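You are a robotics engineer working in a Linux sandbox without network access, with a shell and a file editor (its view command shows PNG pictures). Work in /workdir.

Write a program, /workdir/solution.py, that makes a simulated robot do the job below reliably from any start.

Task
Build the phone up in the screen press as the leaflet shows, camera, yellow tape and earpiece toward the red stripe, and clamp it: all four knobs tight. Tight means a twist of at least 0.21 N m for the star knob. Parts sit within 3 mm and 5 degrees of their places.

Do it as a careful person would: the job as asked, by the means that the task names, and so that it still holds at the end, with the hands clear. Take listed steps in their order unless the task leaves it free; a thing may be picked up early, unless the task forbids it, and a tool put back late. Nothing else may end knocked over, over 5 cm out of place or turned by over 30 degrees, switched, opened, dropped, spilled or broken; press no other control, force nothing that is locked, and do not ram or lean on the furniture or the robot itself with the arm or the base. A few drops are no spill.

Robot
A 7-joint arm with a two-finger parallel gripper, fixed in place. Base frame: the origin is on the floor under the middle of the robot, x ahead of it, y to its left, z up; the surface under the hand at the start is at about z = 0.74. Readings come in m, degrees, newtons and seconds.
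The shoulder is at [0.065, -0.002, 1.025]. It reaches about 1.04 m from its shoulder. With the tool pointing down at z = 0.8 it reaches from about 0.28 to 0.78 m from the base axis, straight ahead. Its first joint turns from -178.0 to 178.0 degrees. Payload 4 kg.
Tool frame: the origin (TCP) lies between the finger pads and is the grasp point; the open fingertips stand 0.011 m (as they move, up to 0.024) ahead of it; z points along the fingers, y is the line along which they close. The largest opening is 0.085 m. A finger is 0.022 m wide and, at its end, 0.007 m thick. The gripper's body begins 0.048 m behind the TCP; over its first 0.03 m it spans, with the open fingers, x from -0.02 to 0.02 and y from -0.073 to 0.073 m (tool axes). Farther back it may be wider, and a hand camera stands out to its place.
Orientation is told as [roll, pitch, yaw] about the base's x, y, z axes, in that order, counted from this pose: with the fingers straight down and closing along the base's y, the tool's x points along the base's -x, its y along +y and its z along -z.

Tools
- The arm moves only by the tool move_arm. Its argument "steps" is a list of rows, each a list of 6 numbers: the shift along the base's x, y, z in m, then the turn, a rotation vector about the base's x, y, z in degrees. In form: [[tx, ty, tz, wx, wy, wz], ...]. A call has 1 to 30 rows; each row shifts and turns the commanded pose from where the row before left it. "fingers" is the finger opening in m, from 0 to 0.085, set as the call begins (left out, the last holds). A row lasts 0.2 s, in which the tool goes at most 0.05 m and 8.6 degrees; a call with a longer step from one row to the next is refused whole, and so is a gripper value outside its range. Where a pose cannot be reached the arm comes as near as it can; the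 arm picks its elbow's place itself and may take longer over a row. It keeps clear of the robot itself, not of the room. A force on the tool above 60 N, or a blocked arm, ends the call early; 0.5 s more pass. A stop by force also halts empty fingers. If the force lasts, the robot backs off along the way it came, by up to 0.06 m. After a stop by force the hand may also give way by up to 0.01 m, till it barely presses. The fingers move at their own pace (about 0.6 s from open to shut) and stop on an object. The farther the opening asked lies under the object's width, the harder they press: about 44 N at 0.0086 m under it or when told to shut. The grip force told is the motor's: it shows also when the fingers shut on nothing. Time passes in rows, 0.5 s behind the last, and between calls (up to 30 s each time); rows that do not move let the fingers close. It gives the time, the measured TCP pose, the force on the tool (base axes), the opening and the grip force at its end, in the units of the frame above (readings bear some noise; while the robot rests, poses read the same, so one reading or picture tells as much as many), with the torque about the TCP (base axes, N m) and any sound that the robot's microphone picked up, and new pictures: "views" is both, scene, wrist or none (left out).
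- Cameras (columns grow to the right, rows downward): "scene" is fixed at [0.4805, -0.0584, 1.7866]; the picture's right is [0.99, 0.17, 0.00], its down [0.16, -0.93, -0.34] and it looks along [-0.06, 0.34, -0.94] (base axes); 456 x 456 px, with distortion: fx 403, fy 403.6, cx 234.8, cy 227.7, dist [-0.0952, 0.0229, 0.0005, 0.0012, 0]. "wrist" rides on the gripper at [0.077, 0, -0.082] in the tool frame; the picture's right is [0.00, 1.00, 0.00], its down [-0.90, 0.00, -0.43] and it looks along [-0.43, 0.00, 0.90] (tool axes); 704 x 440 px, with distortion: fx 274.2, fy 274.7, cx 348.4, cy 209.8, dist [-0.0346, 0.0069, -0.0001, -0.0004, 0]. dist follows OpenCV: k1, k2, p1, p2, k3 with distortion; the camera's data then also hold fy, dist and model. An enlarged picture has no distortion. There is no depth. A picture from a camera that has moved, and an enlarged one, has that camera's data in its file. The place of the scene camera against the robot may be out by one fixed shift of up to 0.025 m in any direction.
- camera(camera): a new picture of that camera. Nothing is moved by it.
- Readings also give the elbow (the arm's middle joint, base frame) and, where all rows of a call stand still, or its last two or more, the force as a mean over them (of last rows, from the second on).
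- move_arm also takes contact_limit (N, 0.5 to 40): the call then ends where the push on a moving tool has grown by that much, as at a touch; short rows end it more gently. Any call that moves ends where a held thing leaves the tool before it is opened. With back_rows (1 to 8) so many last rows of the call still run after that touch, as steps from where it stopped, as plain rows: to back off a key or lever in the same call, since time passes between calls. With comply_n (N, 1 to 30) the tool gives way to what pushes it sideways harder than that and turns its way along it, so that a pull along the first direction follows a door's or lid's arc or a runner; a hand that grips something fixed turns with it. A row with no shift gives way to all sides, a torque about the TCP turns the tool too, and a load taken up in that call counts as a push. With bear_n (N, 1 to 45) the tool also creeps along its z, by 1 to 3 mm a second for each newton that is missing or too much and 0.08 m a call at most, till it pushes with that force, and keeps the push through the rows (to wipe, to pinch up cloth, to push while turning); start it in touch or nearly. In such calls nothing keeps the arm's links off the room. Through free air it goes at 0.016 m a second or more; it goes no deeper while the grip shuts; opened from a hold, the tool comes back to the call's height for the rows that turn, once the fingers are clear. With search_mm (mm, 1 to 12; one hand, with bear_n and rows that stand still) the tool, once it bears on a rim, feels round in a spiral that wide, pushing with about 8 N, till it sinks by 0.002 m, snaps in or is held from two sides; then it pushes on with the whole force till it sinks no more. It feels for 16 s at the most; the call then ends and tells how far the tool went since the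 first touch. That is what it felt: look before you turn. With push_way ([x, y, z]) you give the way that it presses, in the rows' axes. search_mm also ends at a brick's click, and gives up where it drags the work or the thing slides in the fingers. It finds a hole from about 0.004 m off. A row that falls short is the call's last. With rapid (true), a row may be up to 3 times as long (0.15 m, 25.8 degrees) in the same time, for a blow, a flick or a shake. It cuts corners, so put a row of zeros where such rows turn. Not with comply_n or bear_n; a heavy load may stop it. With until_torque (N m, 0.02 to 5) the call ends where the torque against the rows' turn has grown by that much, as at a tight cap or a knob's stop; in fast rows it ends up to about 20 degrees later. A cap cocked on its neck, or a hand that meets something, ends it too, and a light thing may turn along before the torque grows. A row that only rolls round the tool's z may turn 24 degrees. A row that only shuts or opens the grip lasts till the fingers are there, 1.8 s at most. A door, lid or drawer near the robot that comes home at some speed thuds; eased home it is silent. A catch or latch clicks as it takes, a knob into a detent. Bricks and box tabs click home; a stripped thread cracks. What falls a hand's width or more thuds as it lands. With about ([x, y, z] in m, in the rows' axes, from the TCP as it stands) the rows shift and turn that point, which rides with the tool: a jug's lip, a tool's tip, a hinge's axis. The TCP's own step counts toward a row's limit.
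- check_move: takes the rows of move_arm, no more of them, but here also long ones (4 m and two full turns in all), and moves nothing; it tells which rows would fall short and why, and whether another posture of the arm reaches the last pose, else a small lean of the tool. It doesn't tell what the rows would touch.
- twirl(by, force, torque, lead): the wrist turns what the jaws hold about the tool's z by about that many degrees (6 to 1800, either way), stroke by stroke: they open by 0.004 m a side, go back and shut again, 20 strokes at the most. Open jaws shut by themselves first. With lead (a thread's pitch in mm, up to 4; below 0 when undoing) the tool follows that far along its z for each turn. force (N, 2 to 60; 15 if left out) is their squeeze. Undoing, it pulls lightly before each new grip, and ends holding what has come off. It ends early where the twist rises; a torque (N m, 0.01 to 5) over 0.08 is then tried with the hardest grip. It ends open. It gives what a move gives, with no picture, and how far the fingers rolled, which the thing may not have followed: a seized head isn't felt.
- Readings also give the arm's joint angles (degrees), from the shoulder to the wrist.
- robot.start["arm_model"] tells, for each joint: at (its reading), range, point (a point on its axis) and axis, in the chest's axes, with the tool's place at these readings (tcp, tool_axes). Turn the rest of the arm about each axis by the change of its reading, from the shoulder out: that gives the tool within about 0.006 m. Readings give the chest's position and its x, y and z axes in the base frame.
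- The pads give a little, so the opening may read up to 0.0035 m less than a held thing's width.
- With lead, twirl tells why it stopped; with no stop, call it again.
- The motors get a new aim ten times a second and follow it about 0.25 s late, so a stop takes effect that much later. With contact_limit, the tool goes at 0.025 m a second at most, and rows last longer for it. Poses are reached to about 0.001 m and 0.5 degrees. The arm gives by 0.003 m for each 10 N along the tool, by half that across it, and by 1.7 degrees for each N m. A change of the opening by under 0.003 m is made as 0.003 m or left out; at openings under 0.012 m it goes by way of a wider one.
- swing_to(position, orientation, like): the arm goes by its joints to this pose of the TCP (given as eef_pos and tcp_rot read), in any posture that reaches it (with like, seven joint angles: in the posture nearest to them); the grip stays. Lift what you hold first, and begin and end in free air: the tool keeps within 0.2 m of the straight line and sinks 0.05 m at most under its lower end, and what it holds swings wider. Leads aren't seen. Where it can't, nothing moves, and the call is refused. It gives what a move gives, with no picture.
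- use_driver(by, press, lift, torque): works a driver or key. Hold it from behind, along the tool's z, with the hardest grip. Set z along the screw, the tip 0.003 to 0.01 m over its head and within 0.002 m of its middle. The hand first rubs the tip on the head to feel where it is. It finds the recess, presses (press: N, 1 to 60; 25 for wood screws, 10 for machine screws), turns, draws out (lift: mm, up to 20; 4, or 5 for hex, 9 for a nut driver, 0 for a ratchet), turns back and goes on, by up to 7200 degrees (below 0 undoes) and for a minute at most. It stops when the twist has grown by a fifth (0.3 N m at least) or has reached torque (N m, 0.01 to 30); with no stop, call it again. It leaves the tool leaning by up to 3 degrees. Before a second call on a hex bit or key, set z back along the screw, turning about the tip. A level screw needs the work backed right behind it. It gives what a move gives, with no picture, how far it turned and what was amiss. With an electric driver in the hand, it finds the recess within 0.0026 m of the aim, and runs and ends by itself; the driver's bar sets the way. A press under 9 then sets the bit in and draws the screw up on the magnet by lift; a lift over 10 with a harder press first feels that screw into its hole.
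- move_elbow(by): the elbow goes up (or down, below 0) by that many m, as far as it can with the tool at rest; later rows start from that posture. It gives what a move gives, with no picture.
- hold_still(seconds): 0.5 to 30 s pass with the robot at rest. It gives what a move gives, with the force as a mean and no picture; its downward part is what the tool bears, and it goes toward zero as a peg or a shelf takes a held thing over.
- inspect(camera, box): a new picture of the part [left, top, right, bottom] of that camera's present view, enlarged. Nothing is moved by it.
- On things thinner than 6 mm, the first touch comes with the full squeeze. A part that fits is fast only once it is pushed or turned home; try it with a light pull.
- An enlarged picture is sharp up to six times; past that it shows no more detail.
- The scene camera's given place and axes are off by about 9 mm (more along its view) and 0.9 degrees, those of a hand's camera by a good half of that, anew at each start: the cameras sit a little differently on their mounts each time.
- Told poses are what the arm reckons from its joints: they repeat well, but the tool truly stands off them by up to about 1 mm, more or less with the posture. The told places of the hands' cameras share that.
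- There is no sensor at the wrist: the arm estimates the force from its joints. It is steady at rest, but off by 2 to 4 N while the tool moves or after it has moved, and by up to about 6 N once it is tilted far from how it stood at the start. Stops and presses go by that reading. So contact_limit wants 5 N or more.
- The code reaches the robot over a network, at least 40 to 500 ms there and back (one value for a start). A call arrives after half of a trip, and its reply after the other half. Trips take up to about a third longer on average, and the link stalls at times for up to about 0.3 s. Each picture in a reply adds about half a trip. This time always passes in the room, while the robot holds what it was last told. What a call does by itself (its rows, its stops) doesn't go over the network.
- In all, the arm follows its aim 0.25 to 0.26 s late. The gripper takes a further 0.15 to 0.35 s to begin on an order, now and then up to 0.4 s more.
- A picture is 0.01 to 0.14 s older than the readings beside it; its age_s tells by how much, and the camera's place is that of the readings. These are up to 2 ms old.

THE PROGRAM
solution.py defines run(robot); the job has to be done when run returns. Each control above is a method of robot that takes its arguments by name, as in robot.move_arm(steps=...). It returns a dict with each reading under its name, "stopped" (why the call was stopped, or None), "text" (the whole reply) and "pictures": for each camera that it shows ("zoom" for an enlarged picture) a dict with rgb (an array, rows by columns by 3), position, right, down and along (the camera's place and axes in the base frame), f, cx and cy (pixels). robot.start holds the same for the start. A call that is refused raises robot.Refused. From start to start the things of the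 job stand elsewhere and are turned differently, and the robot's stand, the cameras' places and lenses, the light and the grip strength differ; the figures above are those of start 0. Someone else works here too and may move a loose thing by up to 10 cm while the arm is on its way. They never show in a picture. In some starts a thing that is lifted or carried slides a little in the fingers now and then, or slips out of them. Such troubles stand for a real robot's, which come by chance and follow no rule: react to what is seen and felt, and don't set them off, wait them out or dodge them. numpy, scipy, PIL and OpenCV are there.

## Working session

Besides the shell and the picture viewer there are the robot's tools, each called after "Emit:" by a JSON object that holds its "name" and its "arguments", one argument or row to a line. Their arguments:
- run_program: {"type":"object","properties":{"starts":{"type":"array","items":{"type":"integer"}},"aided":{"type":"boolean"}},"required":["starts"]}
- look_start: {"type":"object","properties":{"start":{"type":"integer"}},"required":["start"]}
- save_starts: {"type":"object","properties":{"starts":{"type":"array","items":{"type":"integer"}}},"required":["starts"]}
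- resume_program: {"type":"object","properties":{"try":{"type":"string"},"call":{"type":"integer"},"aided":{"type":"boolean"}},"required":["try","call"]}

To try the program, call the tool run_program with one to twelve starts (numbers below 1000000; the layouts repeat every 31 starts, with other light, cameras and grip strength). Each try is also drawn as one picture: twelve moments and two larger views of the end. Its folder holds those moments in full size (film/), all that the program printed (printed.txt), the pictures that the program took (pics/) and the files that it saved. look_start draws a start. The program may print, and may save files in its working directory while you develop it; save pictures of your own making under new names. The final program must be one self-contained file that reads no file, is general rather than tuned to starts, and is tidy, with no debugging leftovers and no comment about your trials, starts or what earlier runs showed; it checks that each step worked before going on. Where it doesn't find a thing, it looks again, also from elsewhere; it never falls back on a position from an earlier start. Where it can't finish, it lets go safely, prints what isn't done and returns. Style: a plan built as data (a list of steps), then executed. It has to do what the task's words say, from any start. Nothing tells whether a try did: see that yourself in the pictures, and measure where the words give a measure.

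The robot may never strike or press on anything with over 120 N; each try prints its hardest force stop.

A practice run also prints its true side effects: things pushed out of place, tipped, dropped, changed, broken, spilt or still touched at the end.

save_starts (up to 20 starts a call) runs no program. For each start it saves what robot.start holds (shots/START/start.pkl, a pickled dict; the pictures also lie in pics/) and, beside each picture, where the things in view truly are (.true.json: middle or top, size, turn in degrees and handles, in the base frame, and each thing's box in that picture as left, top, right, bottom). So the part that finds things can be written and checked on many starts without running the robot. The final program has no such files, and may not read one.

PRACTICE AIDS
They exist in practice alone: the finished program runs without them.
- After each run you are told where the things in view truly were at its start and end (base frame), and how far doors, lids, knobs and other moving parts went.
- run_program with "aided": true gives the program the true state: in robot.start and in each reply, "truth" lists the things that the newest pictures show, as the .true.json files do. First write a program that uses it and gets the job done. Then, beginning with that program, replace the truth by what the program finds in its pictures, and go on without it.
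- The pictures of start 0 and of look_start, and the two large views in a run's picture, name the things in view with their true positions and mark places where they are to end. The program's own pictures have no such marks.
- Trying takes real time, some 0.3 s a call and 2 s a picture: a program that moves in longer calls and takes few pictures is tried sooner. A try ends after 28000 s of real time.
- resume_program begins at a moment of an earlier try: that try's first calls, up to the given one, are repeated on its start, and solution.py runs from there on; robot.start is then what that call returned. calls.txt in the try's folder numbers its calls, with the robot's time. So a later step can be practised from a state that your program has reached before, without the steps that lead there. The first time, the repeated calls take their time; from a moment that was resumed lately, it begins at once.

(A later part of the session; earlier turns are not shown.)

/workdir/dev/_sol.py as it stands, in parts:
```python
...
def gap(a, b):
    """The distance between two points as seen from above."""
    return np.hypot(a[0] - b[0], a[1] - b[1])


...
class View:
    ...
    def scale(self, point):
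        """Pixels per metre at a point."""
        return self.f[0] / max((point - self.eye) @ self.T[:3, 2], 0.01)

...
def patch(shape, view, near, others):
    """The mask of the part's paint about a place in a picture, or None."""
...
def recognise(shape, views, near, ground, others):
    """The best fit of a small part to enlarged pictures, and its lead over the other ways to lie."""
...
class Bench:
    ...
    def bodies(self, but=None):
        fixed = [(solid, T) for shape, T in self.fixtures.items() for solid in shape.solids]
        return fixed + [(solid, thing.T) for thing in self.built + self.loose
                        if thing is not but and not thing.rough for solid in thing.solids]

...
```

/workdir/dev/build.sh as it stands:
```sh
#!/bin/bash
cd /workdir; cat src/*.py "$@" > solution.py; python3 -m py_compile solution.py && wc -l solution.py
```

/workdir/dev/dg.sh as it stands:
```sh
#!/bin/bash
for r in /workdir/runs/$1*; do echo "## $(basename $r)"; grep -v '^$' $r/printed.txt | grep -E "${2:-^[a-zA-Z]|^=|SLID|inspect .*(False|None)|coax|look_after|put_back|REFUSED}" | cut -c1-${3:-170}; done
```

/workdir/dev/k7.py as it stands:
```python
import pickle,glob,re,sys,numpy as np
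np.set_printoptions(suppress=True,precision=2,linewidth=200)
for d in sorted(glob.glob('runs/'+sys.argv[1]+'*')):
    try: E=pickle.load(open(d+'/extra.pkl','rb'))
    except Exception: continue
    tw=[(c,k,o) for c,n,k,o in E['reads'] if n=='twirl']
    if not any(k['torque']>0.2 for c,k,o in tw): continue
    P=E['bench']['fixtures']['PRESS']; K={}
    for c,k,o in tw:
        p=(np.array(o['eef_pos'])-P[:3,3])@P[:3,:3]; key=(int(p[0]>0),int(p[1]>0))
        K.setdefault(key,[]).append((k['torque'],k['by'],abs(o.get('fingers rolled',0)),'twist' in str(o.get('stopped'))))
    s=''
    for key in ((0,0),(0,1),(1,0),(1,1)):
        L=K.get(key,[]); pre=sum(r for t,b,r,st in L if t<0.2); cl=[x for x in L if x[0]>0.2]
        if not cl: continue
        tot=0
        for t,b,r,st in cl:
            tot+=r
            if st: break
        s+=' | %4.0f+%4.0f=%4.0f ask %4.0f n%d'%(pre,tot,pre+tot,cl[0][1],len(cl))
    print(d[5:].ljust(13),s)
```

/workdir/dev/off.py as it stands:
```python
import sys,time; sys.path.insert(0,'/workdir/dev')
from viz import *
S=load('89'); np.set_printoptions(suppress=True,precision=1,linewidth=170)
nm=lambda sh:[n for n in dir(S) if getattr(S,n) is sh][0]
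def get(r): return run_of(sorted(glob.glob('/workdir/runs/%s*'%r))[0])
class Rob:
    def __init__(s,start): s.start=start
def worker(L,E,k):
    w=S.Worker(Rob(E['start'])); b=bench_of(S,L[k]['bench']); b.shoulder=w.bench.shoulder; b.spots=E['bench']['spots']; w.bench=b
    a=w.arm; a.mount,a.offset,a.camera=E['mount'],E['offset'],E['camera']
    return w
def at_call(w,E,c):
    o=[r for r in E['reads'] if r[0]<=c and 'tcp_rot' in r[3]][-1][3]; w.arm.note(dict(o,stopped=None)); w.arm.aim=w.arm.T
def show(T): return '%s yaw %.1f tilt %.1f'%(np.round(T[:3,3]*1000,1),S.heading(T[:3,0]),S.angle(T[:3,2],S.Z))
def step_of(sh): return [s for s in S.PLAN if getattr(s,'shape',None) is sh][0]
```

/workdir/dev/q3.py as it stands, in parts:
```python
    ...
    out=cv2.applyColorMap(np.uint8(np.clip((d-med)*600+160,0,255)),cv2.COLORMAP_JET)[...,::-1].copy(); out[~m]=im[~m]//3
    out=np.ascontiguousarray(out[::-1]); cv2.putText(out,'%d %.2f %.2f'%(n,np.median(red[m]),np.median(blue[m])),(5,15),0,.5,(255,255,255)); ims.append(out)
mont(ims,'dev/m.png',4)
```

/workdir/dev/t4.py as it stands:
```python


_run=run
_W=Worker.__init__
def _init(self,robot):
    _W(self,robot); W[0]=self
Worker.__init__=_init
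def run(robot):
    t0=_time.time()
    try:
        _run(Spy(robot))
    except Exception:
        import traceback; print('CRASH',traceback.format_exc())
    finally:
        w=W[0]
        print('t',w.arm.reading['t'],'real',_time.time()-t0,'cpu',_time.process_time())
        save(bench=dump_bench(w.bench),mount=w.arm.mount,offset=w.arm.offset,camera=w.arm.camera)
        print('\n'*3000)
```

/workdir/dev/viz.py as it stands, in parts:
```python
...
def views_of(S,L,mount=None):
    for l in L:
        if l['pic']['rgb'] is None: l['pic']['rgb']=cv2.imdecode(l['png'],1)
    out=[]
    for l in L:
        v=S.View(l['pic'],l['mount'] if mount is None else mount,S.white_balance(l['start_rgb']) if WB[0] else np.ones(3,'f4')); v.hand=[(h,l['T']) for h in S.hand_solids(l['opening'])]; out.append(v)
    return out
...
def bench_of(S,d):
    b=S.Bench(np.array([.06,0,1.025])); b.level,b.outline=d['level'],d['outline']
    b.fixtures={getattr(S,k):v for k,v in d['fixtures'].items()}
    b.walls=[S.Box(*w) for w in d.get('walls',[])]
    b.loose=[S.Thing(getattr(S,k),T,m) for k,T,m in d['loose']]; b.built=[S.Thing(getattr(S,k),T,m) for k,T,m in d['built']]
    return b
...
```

View /workdir/dev/m.png

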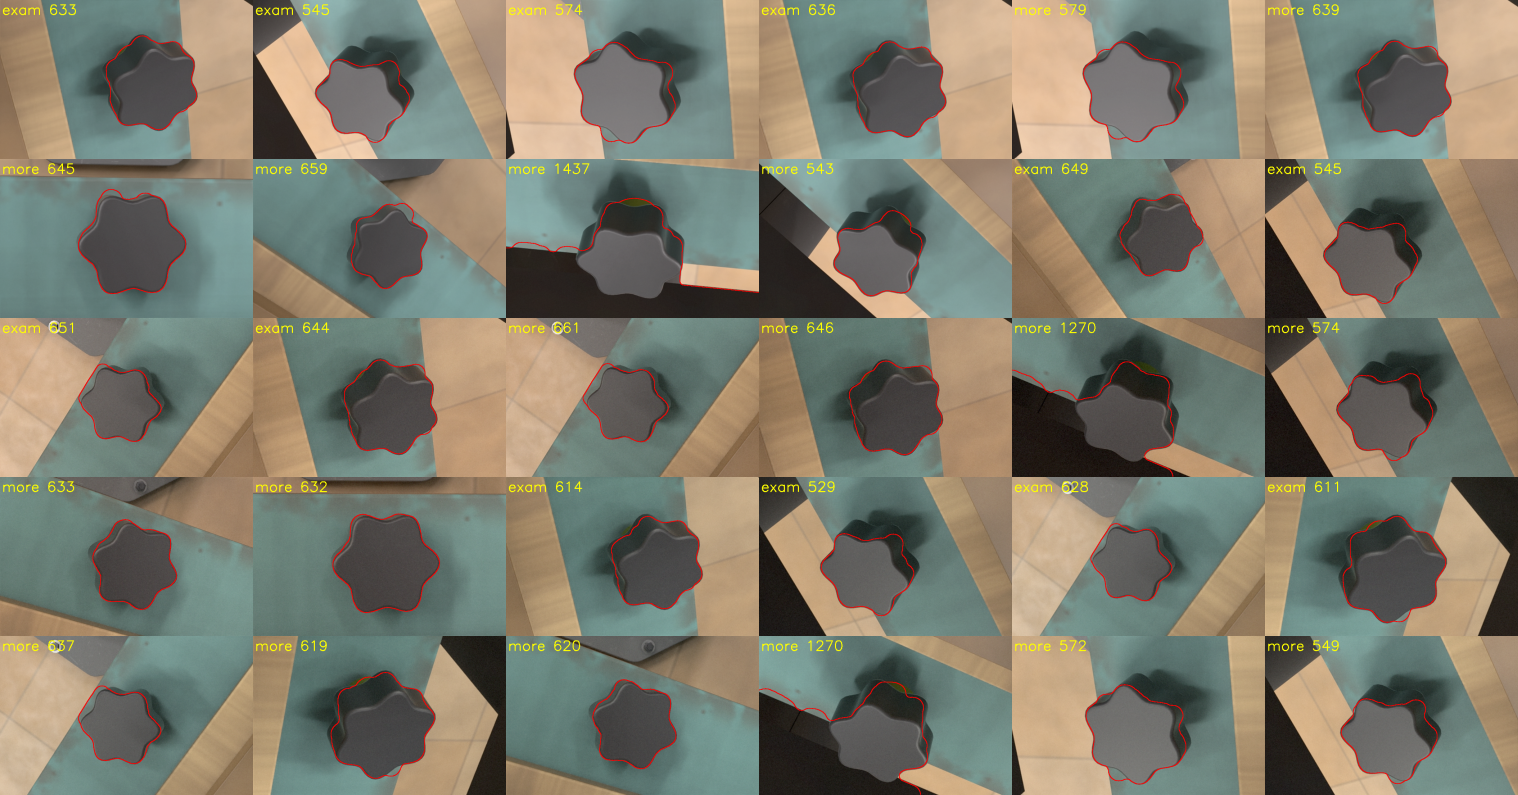

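```bash
cd /workdir; cat > dev/q9.py <<'EOF'
import sys; sys.path.insert(0,'dev')
from off import *
for r in sys.argv[1:]:
    L,E=get(r); vs=views_of(S,L); b=bench_of(S,E['bench']); near=np.array([.262,-.068,.752])
    b.loose=[t for t in b.loose if S.gap(t.middle,near)>.02]
    V=[v for v,l in zip(vs,L) if l['tag']=='more']
    bad=[v for v in V if S.patch(S.KNOB,v,near,b.bodies()).sum()/(v.scale(near)*1e-3)**2>1000]; good=[v for v in V if v not in bad]
    for k in (0,2):
      for n in (1,2,3):
        res,ahead=S.recognise(S.KNOB,bad+good[k:k+n],near,b.ground,b.bodies()); print(r,n+1,'%.2f %.2f'%(res.score,ahead),show(res.T))
EOF
python3 dev/q9.py 071_start25 071_start56 071_start87
```

```text
071_start25 2 0.27 0.02 [263.6 -65.9 740.2] yaw 15.0 tilt 0.9
071_start25 3 0.75 0.51 [257.5 -68.2 740.4] yaw 30.7 tilt 0.1
071_start25 4 0.76 0.31 [257.4 -68.1 740.5] yaw 30.7 tilt 0.2
071_start25 2 0.67 0.26 [257.4 -67.9 740.5] yaw 30.6 tilt 0.6
071_start25 3 0.73 0.25 [257.3 -67.9 740.5] yaw 30.9 tilt 0.7
071_start25 4 0.77 0.31 [257.5 -68.1 740.5] yaw 30.7 tilt 0.2
071_start56 2 0.70 0.18 [260.3 -66.1 741. ] yaw 30.9 tilt 0.5
071_start56 3 0.76 0.51 [260.1 -66.2 741. ] yaw 30.9 tilt 0.5
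071_start56 4 0.79 0.25 [260.2 -66.2 741. ] yaw 30.9 tilt 0.2
071_start56 2 0.23 0.05 [271.2 -47.4 782.1] yaw 41.9 tilt 83.5
071_start56 3 0.78 0.26 [260.3 -66.2 741.1] yaw 30.9 tilt 0.1
071_start56 4 0.79 0.26 [260.2 -66.2 741.1] yaw 31.0 tilt 0.2
071_start87 2 0.69 0.22 [258.6 -67.4 740. ] yaw 31.0 tilt 0.3
071_start87 3 0.76 0.42 [258.5 -67.5 739.9] yaw 31.0 tilt 0.3
071_start87 4 0.79 0.24 [258.5 -67.5 739.9] yaw 31.0 tilt 0.3
071_start87 2 0.72 0.27 [258.5 -67.6 740. ] yaw 30.9 tilt 0.4
071_start87 3 0.75 0.28 [258.6 -67.5 740. ] yaw 30.9 tilt 0.2
071_start87 4 0.78 0.26 [258.7 -67.6 740.1] yaw 31.0 tilt 0.1
```

```bash
cd /workdir; cp -r src old/src_072; dev/build.sh dev/rec.py dev/t4.py; cat dev/last.sh; cat dev/t9.py | head -50
```

```text
2623 solution.py
#!/bin/bash
cd /workdir; date; N=$(ls runs | tail -1 | cut -c1-3); dev/dg.sh $N '^[a-zA-Z]{2}[^n]|^t |^done: clamp$|not done|inspect .*(False|None)|coax|dislodge|put_back|left the tool|Error' 200 | cut -c1-170 | head -120; python3 dev/k7.py $N

# stress: the harness itself lets parts go on the way, or sets them in off their seat
RNG=[None]; SEEN=Counter(); P_DROP,P_OFF=0.12,0.45
def _rng(w):
    if RNG[0] is None: RNG[0]=np.random.default_rng(int(abs(w.bench.press[0,3])*1e7)%100000+SEED)
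    return RNG[0]
_bring=Worker.bring
def bring(self,move):
    r=_rng(self); sh=self.held.shape; SEEN[sh]+=1
    if SEEN[sh,'d']<1 and r.random()<(P_DROP if sh in SMALL_PARTS else 0.5):
        SEEN[sh,'d']+=1; u=r.uniform(0,1.1 if sh in PHONE_PARTS else 1.0)
        G=move.gate@inv(self.held.T)
        if u>1:
            self.travel(G); H=shifted(move.goal,Z*(move.gate-move.goal)[2,3])@inv(self.held.T)
            self.arm.line(nudged(G,difference(H,G)*(u-1)*2),0.015)
        else:
            T=nudged(self.arm.T,difference(G,self.arm.T)*u)
            pts=self.hull(); obs=self.bench.firm()+self.bench.movable()
            while clearance(apply(T,pts),obs)<0.008: T=shifted(T,0.005*Z)
            if self.arm.chain.posture(T) is None: return _bring(self,move)
            self.travel(T)
        print('STRESS drop',NAMES[id(sh)],'#%d'%CALLS[0],'u %.2f'%u,show(inv(self.bench.press)@self.arm.T@self.held.T))
        self.arm.rows([REST]*3,fingers=min(self.held.width+0.008,0.085)); self.arm.rows([REST],fingers=max(self.held.width-0.009,0))
        raise Slip('stress')
    return _bring(self,move)
Worker.bring=bring
_set_in=Worker.set_in
def set_in(self,step,goal):
    r=_rng(self); sh=self.held.shape
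    if sh in PHONE_PARTS and not SEEN[sh,'o'] and r.random()<P_OFF:
        SEEN[sh,'o']+=1; a=r.uniform(0,360); d=r.uniform(2,3.5)*MM
        T,drop=self.line_up(step,goal); by=turn(Z,a)@X*d
        self.arm.shift(by); print('STRESS off',NAMES[id(sh)],'#%d'%CALLS[0],goal[:3,:3].T@by*1e3)
        return self.let_go(0.04*Z)
    return _set_in(self,step,goal)
Worker.set_in=set_in
SEED=1
```

Emit:
{"name": "run_program", "arguments": {
  "starts": [25,56,87,118,149,166,173]
}}

```text
start 25: the program ran to its end; ended at 2617 s after 1188 calls; force stops 0; side effects: none; picture: runs/072_start25/film.png
truly, at the start (base frame, m): gold phone housing middle [0.33, 0.522, 0.76], turned -97.0 degrees; blue logic board middle [0.377, 0.665, 0.758], turned -97.0 degrees; flat phone battery middle [0.486, 0.652, 0.758], turned -97.0 degrees; new phone screen middle [0.419, 0.512, 0.758], turned -97.0 degrees; orange pressure pad middle [0.509, 0.501, 0.76], turned -97.0 degrees; blue corner stop middle [0.396, 0.132, 0.746], turned 134.0 degrees; blue corner stop middle [0.288, -0.146, 0.759], turned -73.0 degrees; blue corner stop middle [0.477, -0.022, 0.759], turned -110.0 degrees; blue corner stop middle [0.457, -0.179, 0.751], turned -113.0 degrees; clamp bar middle [0.475, 0.093, 0.761], turned -90.0 degrees; clamp bar middle [0.475, 0.037, 0.761], turned -90.0 degrees; yellow spacer middle [0.549, 0.257, 0.745], turned 26.0 degrees; yellow spacer middle [0.32, 0.304, 0.745], turned -67.0 degrees; yellow spacer middle [0.338, -0.216, 0.745], turned -81.0 degrees; yellow spacer middle [0.283, 0.215, 0.745], turned -68.0 degrees; star knob middle [0.258, -0.067, 0.75], turned 31.0 degrees
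truly, at the end (base frame, m): gold phone housing middle [0.44, 0.27, 0.762], turned -90.0 degrees; new phone screen middle [0.44, 0.27, 0.767], turned -90.0 degrees; orange pressure pad middle [0.44, 0.27, 0.774], turned 90.0 degrees; blue corner stop middle [0.468, 0.331, 0.76], turned 0.0 degrees; blue corner stop middle [0.412, 0.331, 0.76], turned 89.0 degrees; blue corner stop middle [0.468, 0.209, 0.76], turned -90.0 degrees; blue corner stop middle [0.412, 0.209, 0.76], turned -179.0 degrees; clamp bar middle [0.44, 0.302, 0.783], turned -90.0 degrees; clamp bar middle [0.44, 0.238, 0.783], turned -90.0 degrees; yellow spacer middle [0.487, 0.239, 0.793], turned -121.0 degrees; yellow spacer middle [0.394, 0.238, 0.793], turned 137.0 degrees; yellow spacer middle [0.487, 0.302, 0.793], turned -105.0 degrees; star knob middle [0.393, 0.302, 0.808], turned -84.0 degrees; star knob middle [0.487, 0.302, 0.808], turned 69.0 degrees; star knob middle [0.393, 0.238, 0.808], turned -142.0 degrees; star knob middle [0.487, 0.238, 0.808], turned 68.0 degrees

start 56: the program ran to its end; ended at 2431 s after 1167 calls; force stops 0; side effects: none; picture: runs/072_start56/film.png
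truly, at the start (base frame, m): gold phone housing middle [0.33, 0.522, 0.76], turned -97.0 degrees; blue logic board middle [0.377, 0.665, 0.758], turned -97.0 degrees; flat phone battery middle [0.486, 0.652, 0.758], turned -97.0 degrees; new phone screen middle [0.419, 0.512, 0.758], turned -97.0 degrees; orange pressure pad middle [0.509, 0.501, 0.76], turned -97.0 degrees; blue corner stop middle [0.396, 0.132, 0.746], turned 134.0 degrees; blue corner stop middle [0.288, -0.146, 0.759], turned -73.0 degrees; blue corner stop middle [0.477, -0.022, 0.759], turned -110.0 degrees; blue corner stop middle [0.457, -0.179, 0.751], turned -113.0 degrees; clamp bar middle [0.475, 0.093, 0.761], turned -90.0 degrees; clamp bar middle [0.475, 0.037, 0.761], turned -90.0 degrees; yellow spacer middle [0.549, 0.257, 0.745], turned 26.0 degrees; yellow spacer middle [0.32, 0.304, 0.745], turned -67.0 degrees; yellow spacer middle [0.338, -0.216, 0.745], turned -81.0 degrees; yellow spacer middle [0.283, 0.215, 0.745], turned -68.0 degrees; star knob middle [0.258, -0.067, 0.75], turned 31.0 degrees
truly, at the end (base frame, m): gold phone housing middle [0.44, 0.27, 0.762], turned -90.0 degrees; new phone screen middle [0.44, 0.27, 0.767], turned 90.0 degrees; orange pressure pad middle [0.44, 0.27, 0.774], turned -90.0 degrees; blue corner stop middle [0.468, 0.209, 0.76], turned -90.0 degrees; blue corner stop middle [0.412, 0.331, 0.76], turned 90.0 degrees; blue corner stop middle [0.412, 0.209, 0.76], turned -179.0 degrees; blue corner stop middle [0.468, 0.331, 0.76], turned 0.0 degrees; clamp bar middle [0.44, 0.302, 0.783], turned 90.0 degrees; clamp bar middle [0.44, 0.238, 0.783], turned -90.0 degrees; yellow spacer middle [0.487, 0.238, 0.793], turned -102.0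 degrees; yellow spacer middle [0.487, 0.302, 0.793], turned -174.0 degrees; yellow spacer middle [0.394, 0.302, 0.793], turned 139.0 degrees; yellow spacer middle [0.394, 0.238, 0.793], turned 177.0 degrees; star knob middle [0.393, 0.302, 0.808], turned -52.0 degrees; star knob middle [0.487, 0.238, 0.808], turned 111.0 degrees; star knob middle [0.393, 0.238, 0.808], turned -141.0 degrees

start 87: the program ran to its end; ended at 2573 s after 1228 calls; force stops 0; side effects: none; picture: runs/072_start87/film.png
truly, at the start (base frame, m): gold phone housing middle [0.33, 0.522, 0.76], turned -97.0 degrees; blue logic board middle [0.377, 0.665, 0.758], turned -97.0 degrees; flat phone battery middle [0.486, 0.652, 0.758], turned -97.0 degrees; new phone screen middle [0.419, 0.512, 0.758], turned -97.0 degrees; orange pressure pad middle [0.509, 0.501, 0.76], turned -97.0 degrees; blue corner stop middle [0.396, 0.132, 0.746], turned 134.0 degrees; blue corner stop middle [0.288, -0.146, 0.759], turned -73.0 degrees; blue corner stop middle [0.477, -0.022, 0.759], turned -110.0 degrees; blue corner stop middle [0.457, -0.179, 0.751], turned -113.0 degrees; clamp bar middle [0.475, 0.093, 0.761], turned -90.0 degrees; clamp bar middle [0.475, 0.037, 0.761], turned -90.0 degrees; yellow spacer middle [0.549, 0.257, 0.745], turned 26.0 degrees; yellow spacer middle [0.32, 0.304, 0.745], turned -67.0 degrees; yellow spacer middle [0.338, -0.216, 0.745], turned -81.0 degrees; yellow spacer middle [0.283, 0.215, 0.745], turned -68.0 degrees; star knob middle [0.258, -0.067, 0.75], turned 31.0 degrees
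truly, at the end (base frame, m): gold phone housing middle [0.44, 0.27, 0.762], turned -90.0 degrees; new phone screen middle [0.44, 0.27, 0.767], turned -90.0 degrees; orange pressure pad middle [0.44, 0.269, 0.774], turned 90.0 degrees; blue corner stop middle [0.468, 0.209, 0.76], turned -89.0 degrees; blue corner stop middle [0.412, 0.331, 0.76], turned 90.0 degrees; blue corner stop middle [0.412, 0.209, 0.76], turned -180.0 degrees; blue corner stop middle [0.468, 0.331, 0.76], turned 0.0 degrees; clamp bar middle [0.44, 0.302, 0.783], turned 90.0 degrees; clamp bar middle [0.44, 0.238, 0.783], turned -90.0 degrees; yellow spacer middle [0.487, 0.238, 0.793], turned -101.0 degrees; yellow spacer middle [0.394, 0.302, 0.793], turned 54.0 degrees; yellow spacer middle [0.394, 0.238, 0.793], turned 152.0 degrees; yellow spacer middle [0.488, 0.302, 0.793], turned 165.0 degrees; star knob middle [0.393, 0.302, 0.808], turned -117.0 degrees; star knob middle [0.487, 0.302, 0.808], turned 68.0 degrees; star knob middle [0.393, 0.238, 0.808], turned -143.0 degrees

start 118: the program ran to its end; ended at 2631 s after 1248 calls; force stops 0; side effects: none; picture: runs/072_start118/film.png
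truly, at the start (base frame, m): gold phone housing middle [0.33, 0.522, 0.76], turned -97.0 degrees; blue logic board middle [0.377, 0.665, 0.758], turned -97.0 degrees; flat phone battery middle [0.486, 0.652, 0.758], turned -97.0 degrees; new phone screen middle [0.419, 0.512, 0.758], turned -97.0 degrees; orange pressure pad middle [0.509, 0.501, 0.76], turned -97.0 degrees; blue corner stop middle [0.396, 0.132, 0.746], turned 134.0 degrees; blue corner stop middle [0.288, -0.146, 0.759], turned -73.0 degrees; blue corner stop middle [0.477, -0.022, 0.759], turned -110.0 degrees; blue corner stop middle [0.457, -0.179, 0.751], turned -113.0 degrees; clamp bar middle [0.475, 0.093, 0.761], turned -90.0 degrees; clamp bar middle [0.475, 0.037, 0.761], turned -90.0 degrees; yellow spacer middle [0.549, 0.257, 0.745], turned 26.0 degrees; yellow spacer middle [0.32, 0.304, 0.745], turned -67.0 degrees; yellow spacer middle [0.338, -0.216, 0.745], turned -81.0 degrees; yellow spacer middle [0.283, 0.215, 0.745], turned -68.0 degrees; star knob middle [0.258, -0.067, 0.75], turned 31.0 degrees
truly, at the end (base frame, m): gold phone housing middle [0.44, 0.27, 0.762], turned -91.0 degrees; new phone screen middle [0.44, 0.27, 0.767], turned -90.0 degrees; orange pressure pad middle [0.441, 0.27, 0.774], turned -90.0 degrees; blue corner stop middle [0.412, 0.209, 0.76], turned -180.0 degrees; blue corner stop middle [0.468, 0.331, 0.761], turned 0.0 degrees; blue corner stop middle [0.412, 0.331, 0.76], turned 90.0 degrees; blue corner stop middle [0.468, 0.209, 0.76], turned -90.0 degrees; clamp bar middle [0.44, 0.302, 0.783], turned -90.0 degrees; clamp bar middle [0.44, 0.238, 0.783], turned -90.0 degrees; yellow spacer middle [0.488, 0.238, 0.793], turned 173.0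 degrees; yellow spacer middle [0.488, 0.302, 0.793], turned 79.0 degrees; star knob middle [0.393, 0.302, 0.808], turned 154.0 degrees; star knob middle [0.487, 0.302, 0.808], turned 113.0 degrees; star knob middle [0.393, 0.238, 0.808], turned -82.0 degrees; star knob middle [0.487, 0.238, 0.808], turned -140.0 degrees; press leaflet middle [0.748, 0.313, 0.873], turned -100.0 degrees

start 149: the program ran to its end; ended at 2529 s after 1270 calls; force stops 0; side effects: none; picture: runs/072_start149/film.png
truly, at the start (base frame, m): gold phone housing middle [0.33, 0.522, 0.76], turned -97.0 degrees; blue logic board middle [0.377, 0.665, 0.758], turned -97.0 degrees; flat phone battery middle [0.486, 0.652, 0.758], turned -97.0 degrees; new phone screen middle [0.419, 0.512, 0.758], turned -97.0 degrees; orange pressure pad middle [0.509, 0.501, 0.76], turned -97.0 degrees; blue corner stop middle [0.396, 0.132, 0.746], turned 134.0 degrees; blue corner stop middle [0.288, -0.146, 0.759], turned -73.0 degrees; blue corner stop middle [0.477, -0.022, 0.759], turned -110.0 degrees; blue corner stop middle [0.457, -0.179, 0.751], turned -113.0 degrees; clamp bar middle [0.475, 0.093, 0.761], turned -90.0 degrees; clamp bar middle [0.475, 0.037, 0.761], turned -90.0 degrees; yellow spacer middle [0.549, 0.257, 0.745], turned 26.0 degrees; yellow spacer middle [0.32, 0.304, 0.745], turned -67.0 degrees; yellow spacer middle [0.338, -0.216, 0.745], turned -81.0 degrees; yellow spacer middle [0.283, 0.215, 0.745], turned -68.0 degrees; star knob middle [0.258, -0.067, 0.75], turned 31.0 degrees
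truly, at the end (base frame, m): gold phone housing middle [0.441, 0.27, 0.762], turned -90.0 degrees; new phone screen middle [0.441, 0.27, 0.767], turned -90.0 degrees; orange pressure pad middle [0.44, 0.271, 0.774], turned 90.0 degrees; blue corner stop middle [0.468, 0.209, 0.76], turned -90.0 degrees; blue corner stop middle [0.412, 0.209, 0.76], turned -179.0 degrees; blue corner stop middle [0.412, 0.331, 0.761], turned 90.0 degrees; blue corner stop middle [0.468, 0.331, 0.76], turned 0.0 degrees; clamp bar middle [0.44, 0.302, 0.783], turned 90.0 degrees; clamp bar middle [0.44, 0.238, 0.783], turned -90.0 degrees; yellow spacer middle [0.487, 0.302, 0.793], turned 61.0 degrees; yellow spacer middle [0.487, 0.238, 0.793], turned 155.0 degrees; star knob middle [0.393, 0.238, 0.808], turned 166.0 degrees; star knob middle [0.393, 0.302, 0.808], turned 155.0 degrees; star knob middle [0.487, 0.302, 0.808], turned -140.0 degrees; star knob middle [0.487, 0.238, 0.808], turned -84.0 degrees; press leaflet middle [0.746, 0.314, 0.873], turned -101.0 degrees

start 166: the program ran to its end; ended at 2589 s after 1314 calls; force stops 0; side effects: none; picture: runs/072_start166/film.png
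truly, at the start (base frame, m): gold phone housing middle [0.245, 0.451, 0.76], turned -48.0 degrees; blue logic board middle [0.169, 0.58, 0.758], turned -48.0 degrees; new phone screen middle [0.312, 0.511, 0.758], turned -48.0 degrees; orange pressure pad middle [0.379, 0.571, 0.76], turned -48.0 degrees; blue corner stop middle [0.888, 0.038, 0.751], turned 170.0 degrees; blue corner stop middle [0.456, 0.24, 0.751], turned -13.0 degrees; blue corner stop middle [0.588, 0.14, 0.754], turned 171.0 degrees; blue corner stop middle [0.709, -0.09, 0.749], turned -67.0 degrees; clamp bar middle [0.659, 0.225, 0.761], turned -45.0 degrees; clamp bar middle [0.699, 0.185, 0.761], turned -45.0 degrees; yellow spacer middle [0.621, 0.378, 0.745], turned 3.0 degrees; yellow spacer middle [0.826, 0.126, 0.753], turned -29.0 degrees; yellow spacer middle [0.602, 0.239, 0.747], turned 170.0 degrees; yellow spacer middle [0.748, 0.16, 0.753], turned 146.0 degrees; star knob middle [0.656, 0.092, 0.758], turned 102.0 degrees; star knob middle [0.605, -0.02, 0.754], turned 136.0 degrees
truly, at the end (base frame, m): gold phone housing middle [0.509, 0.325, 0.762], turned -45.0 degrees; new phone screen middle [0.509, 0.325, 0.767], turned -45.0 degrees; orange pressure pad middle [0.509, 0.325, 0.774], turned -46.0 degrees; blue corner stop middle [0.486, 0.388, 0.761], turned 45.0 degrees; blue corner stop middle [0.446, 0.348, 0.76], turned 134.0 degrees; blue corner stop middle [0.572, 0.302, 0.76], turned -46.0 degrees; blue corner stop middle [0.532, 0.262, 0.76], turned -135.0 degrees; clamp bar middle [0.487, 0.348, 0.783], turned 135.0 degrees; clamp bar middle [0.532, 0.302, 0.783], turned -45.0 degrees; yellow spacer middle [0.519, 0.381, 0.793], turned -147.0 degrees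; yellow spacer middle [0.499, 0.27, 0.793], turned -67.0 degrees; yellow spacer middle [0.454, 0.315, 0.793], turned -100.0 degrees; yellow spacer middle [0.565, 0.336, 0.793], turned 31.0 degrees; star knob middle [0.52, 0.381, 0.808], turned 59.0 degrees; star knob middle [0.499, 0.269, 0.808], turned -37.0 degrees; star knob middle [0.565, 0.336, 0.808], turned -67.0 degrees

start 173: the program ran to its end; ended at 3830 s after 1771 calls; force stops 0; side effects: none; picture: runs/072_start173/film.png
truly, at the start (base frame, m): gold phone housing middle [0.27, 0.382, 0.76], turned -42.0 degrees; blue logic board middle [0.18, 0.502, 0.758], turned -42.0 degrees; flat phone battery middle [0.253, 0.585, 0.758], turned -42.0 degrees; new phone screen middle [0.329, 0.45, 0.758], turned -42.0 degrees; orange pressure pad middle [0.389, 0.517, 0.76], turned -42.0 degrees; blue corner stop middle [0.673, -0.135, 0.751], turned -78.0 degrees; blue corner stop middle [0.577, 0.296, 0.75], turned -105.0 degrees; blue corner stop middle [0.442, 0.121, 0.746], turned 20.0 degrees; blue corner stop middle [0.672, 0.02, 0.759], turned -41.0 degrees; clamp bar middle [0.624, 0.19, 0.761], turned -45.0 degrees; clamp bar middle [0.663, 0.15, 0.761], turned -45.0 degrees; yellow spacer middle [0.5, 0.432, 0.745], turned -89.0 degrees; yellow spacer middle [0.848, -0.098, 0.745], turned -54.0 degrees; yellow spacer middle [0.571, 0.099, 0.753], turned -119.0 degrees; yellow spacer middle [0.882, 0.118, 0.745], turned 79.0 degrees; star knob middle [0.601, 0.334, 0.75], turned 96.0 degrees
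truly, at the end (base frame, m): gold phone housing middle [0.473, 0.289, 0.762], turned -45.0 degrees; new phone screen middle [0.474, 0.29, 0.767], turned -45.0 degrees; orange pressure pad middle [0.473, 0.29, 0.774], turned 135.0 degrees; blue corner stop middle [0.41, 0.313, 0.76], turned 135.0 degrees; blue corner stop middle [0.537, 0.266, 0.76], turned -45.0 degrees; blue corner stop middle [0.497, 0.227, 0.76], turned -135.0 degrees; blue corner stop middle [0.451, 0.353, 0.76], turned 45.0 degrees; clamp bar middle [0.451, 0.313, 0.783], turned -45.0 degrees; clamp bar middle [0.497, 0.268, 0.783], turned 135.0 degrees; yellow spacer middle [0.418, 0.279, 0.793], turned -115.0 degrees; yellow spacer middle [0.464, 0.235, 0.793], turned 164.0 degrees; yellow spacer middle [0.485, 0.346, 0.793], turned -112.0 degrees; yellow spacer middle [0.529, 0.3, 0.793], turned 102.0 degrees; star knob middle [0.418, 0.279, 0.808], turned -6.0 degrees; star knob middle [0.463, 0.234, 0.808], turned -6.0 degrees; star knob middle [0.484, 0.346, 0.808], turned 177.0 degrees
```

```bash
cd /workdir; dev/build.sh; dev/last.sh; grep -n "SCREEN" runs/072_start56/printed.txt | cut -c1-200; sed -n '/^done: battery/,/^done: screen/p' runs/072_start56/printed.txt | cut -c1-200
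```

```text
2536 solution.py
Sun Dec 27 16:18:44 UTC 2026
## 072_start118
   #71 swing_to {} -> the held thing left the tool; the commanded pose is now the measured one [ 520.2 -144.5  873. ] F [-2.4, -1.5, -3.6] M [0.26, -0.05, -0.32] op 13.5 
corner stops: the part slipped out of the fingers; trying again
   #100 swing_to {} -> the held thing left the tool; the commanded pose is now the measured one [ 651.7 -142.9  827.4] F [1.4, -0.5, -4.0] M [-0.01, 0.26, -0.16] op 11.5 
corner stops: the part slipped out of the fingers; trying again
done: clamp
t 2631.0 real 1120.5664982795715 cpu 104.855266372
## 072_start149
   #72 swing_to {} -> the held thing left the tool; the commanded pose is now the measured one [431.2  37.2 837.8] F [-1.9, -0.5, -2.2] M [-0.16, -0.04, 0.19] op 12.0  
corner stops: the part slipped out of the fingers; trying again
   #363 move_arm {'contact_limit': 20} -> stopped in row 5: the held thing left the tool; the commanded pose is now the measured one [330.  522.8 786. ] F [-2.3, -0.5, 0.
housing: the part slipped out of the fingers; trying again
star knobs: the part is not where it was; trying again
done: clamp
t 2529.1 real 1107.0828487873077 cpu 109.930347329
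## 072_start166
 inspect #272 p71 None
corner stops: the part does not sit in its seat; trying again
done: clamp
t 2589.4 real 1115.1961572170258 cpu 116.885957033
## 072_start173
   #1031 move_arm {'contact_limit': 20} -> stopped in row 5: the held thing left the tool; the commanded pose is now the measured one [623.7 190.3 791.1] F [0.1, 0.7, -0.
clamp bars: the part slipped out of the fingers; trying again
   #1110 move_arm {} -> stopped in row 3: the held thing left the tool; the commanded pose is now the measured one [663.8 149.5 809.5] F [-0.2, 1.0, -0.8] M [-0.04, -0.26
clamp bars: the part slipped out of the fingers; trying again
spacers: the part is not where it was; trying again
spacers: the fingers met something on their way to the part; trying again
done: clamp
t 3830.0 real 1526.27387881279 cpu 150.768456152
## 072_start25
done: clamp
t 2617.1 real 1109.7650926113129 cpu 101.7978971
## 072_start56
done: clamp
t 2431.0 real 1066.8895645141602 cpu 101.5382514
## 072_start87
done: clamp
t 2572.9 real 1126.0932159423828 cpu 103.227173125
072_start118   |  920+ 887=1807 ask  806 n3 |  910+ 903=1813 ask  816 n3 |  922+ 885=1807 ask  804 n3 |  922+ 885=1807 ask  804 n3
072_start149   |  920+ 887=1807 ask  806 n3 |  910+ 917=1827 ask  816 n3 |  922+ 900=1822 ask  804 n3 |  922+ 900=1822 ask  804 n3
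072_start166   |  922+ 885=1807 ask  804 n3 |  910+ 897=1807 ask  816 n3 |  922+ 891=1813 ask  804 n3 |  920+ 893=1813 ask  806 n3
072_start173   |  922+ 885=1807 ask  804 n3 |  920+ 893=1813 ask  806 n3 |  922+ 885=1807 ask  804 n3 |  922+ 891=1813 ask  804 n3
072_start25    |  920+ 914=1834 ask  806 n4 |  910+ 917=1827 ask  816 n4 |  922+ 905=1827 ask  804 n4 |  922+ 901=1823 ask  804 n4
072_start56    |  920+ 893=1813 ask  806 n3 |  910+ 897=1807 ask  816 n3 |  922+ 899=1821 ask  804 n3 |  922+ 885=1807 ask  804 n3
072_start87    |  920+ 887=1807 ask  806 n4 |  910+ 911=1821 ask  816 n4 |  922+ 911=1833 ask  804 n4 |  922+ 901=1823 ask  804 n4
131: examine_flat #443 p127 SCREEN True [420.  511.7 756.9] yaw 83.2 tilt 0.0 0.84
done: battery
 examine_flat #443 p127 SCREEN True [420.  511.7 756.9] yaw 83.2 tilt 0.0 0.84
 choose #443 p127 w58+12 0>0 seat
 regard #454 p129 0.85 [ 0.09  0.1  -0.   -0.01 -0.03 -0.13]
 pick #456 p129 op 58.0 grip 36
 regard #460 p130 0.86 [ 0.1  -0.02 -0.   -0.01 -0.    0.04]
 regard #463 p131 0.86 [-0.07 -0.01  0.   -0.02 -0.01  0.  ]
 sight #464 p132 0.99 [ 0.    0.12 -0.11] [0. 0. 0.]
 settle #465 p132 0.20
 regard #466 p133 0.86 [ 0.02  0.02  0.   -0.01  0.    0.  ]
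 sight #467 p134 0.94 [ 0.15  0.03 -0.05] [ 0.  0. -0.]
 lower #467 p134 short 1.1 lag [ 0.22 -0.16  0.17] F [-0.3, -0.6, 0.8]
 regard #468 p135 0.86 [-0.01 -0.02 -0.   -0.01 -0.01  0.  ]
 let_go #468 [ 0.2  0.3 17.1] yaw 0.1 tilt 0.0 F [-0.3, -0.6, 0.8]
 sight #473 p136 0.99 [ 0.01  0.   -0.15] [ 0. -0. -0.]
 sight #479 p138 0.95 [ 0.18  0.04 -0.08] [-0.  0. -0.]
 measure #480 p139 0.76 high 0.5 [0.05 0.35 0.31] [-0.2  0.1 -0.1]
 inspect #480 p139 True
done: screen
```

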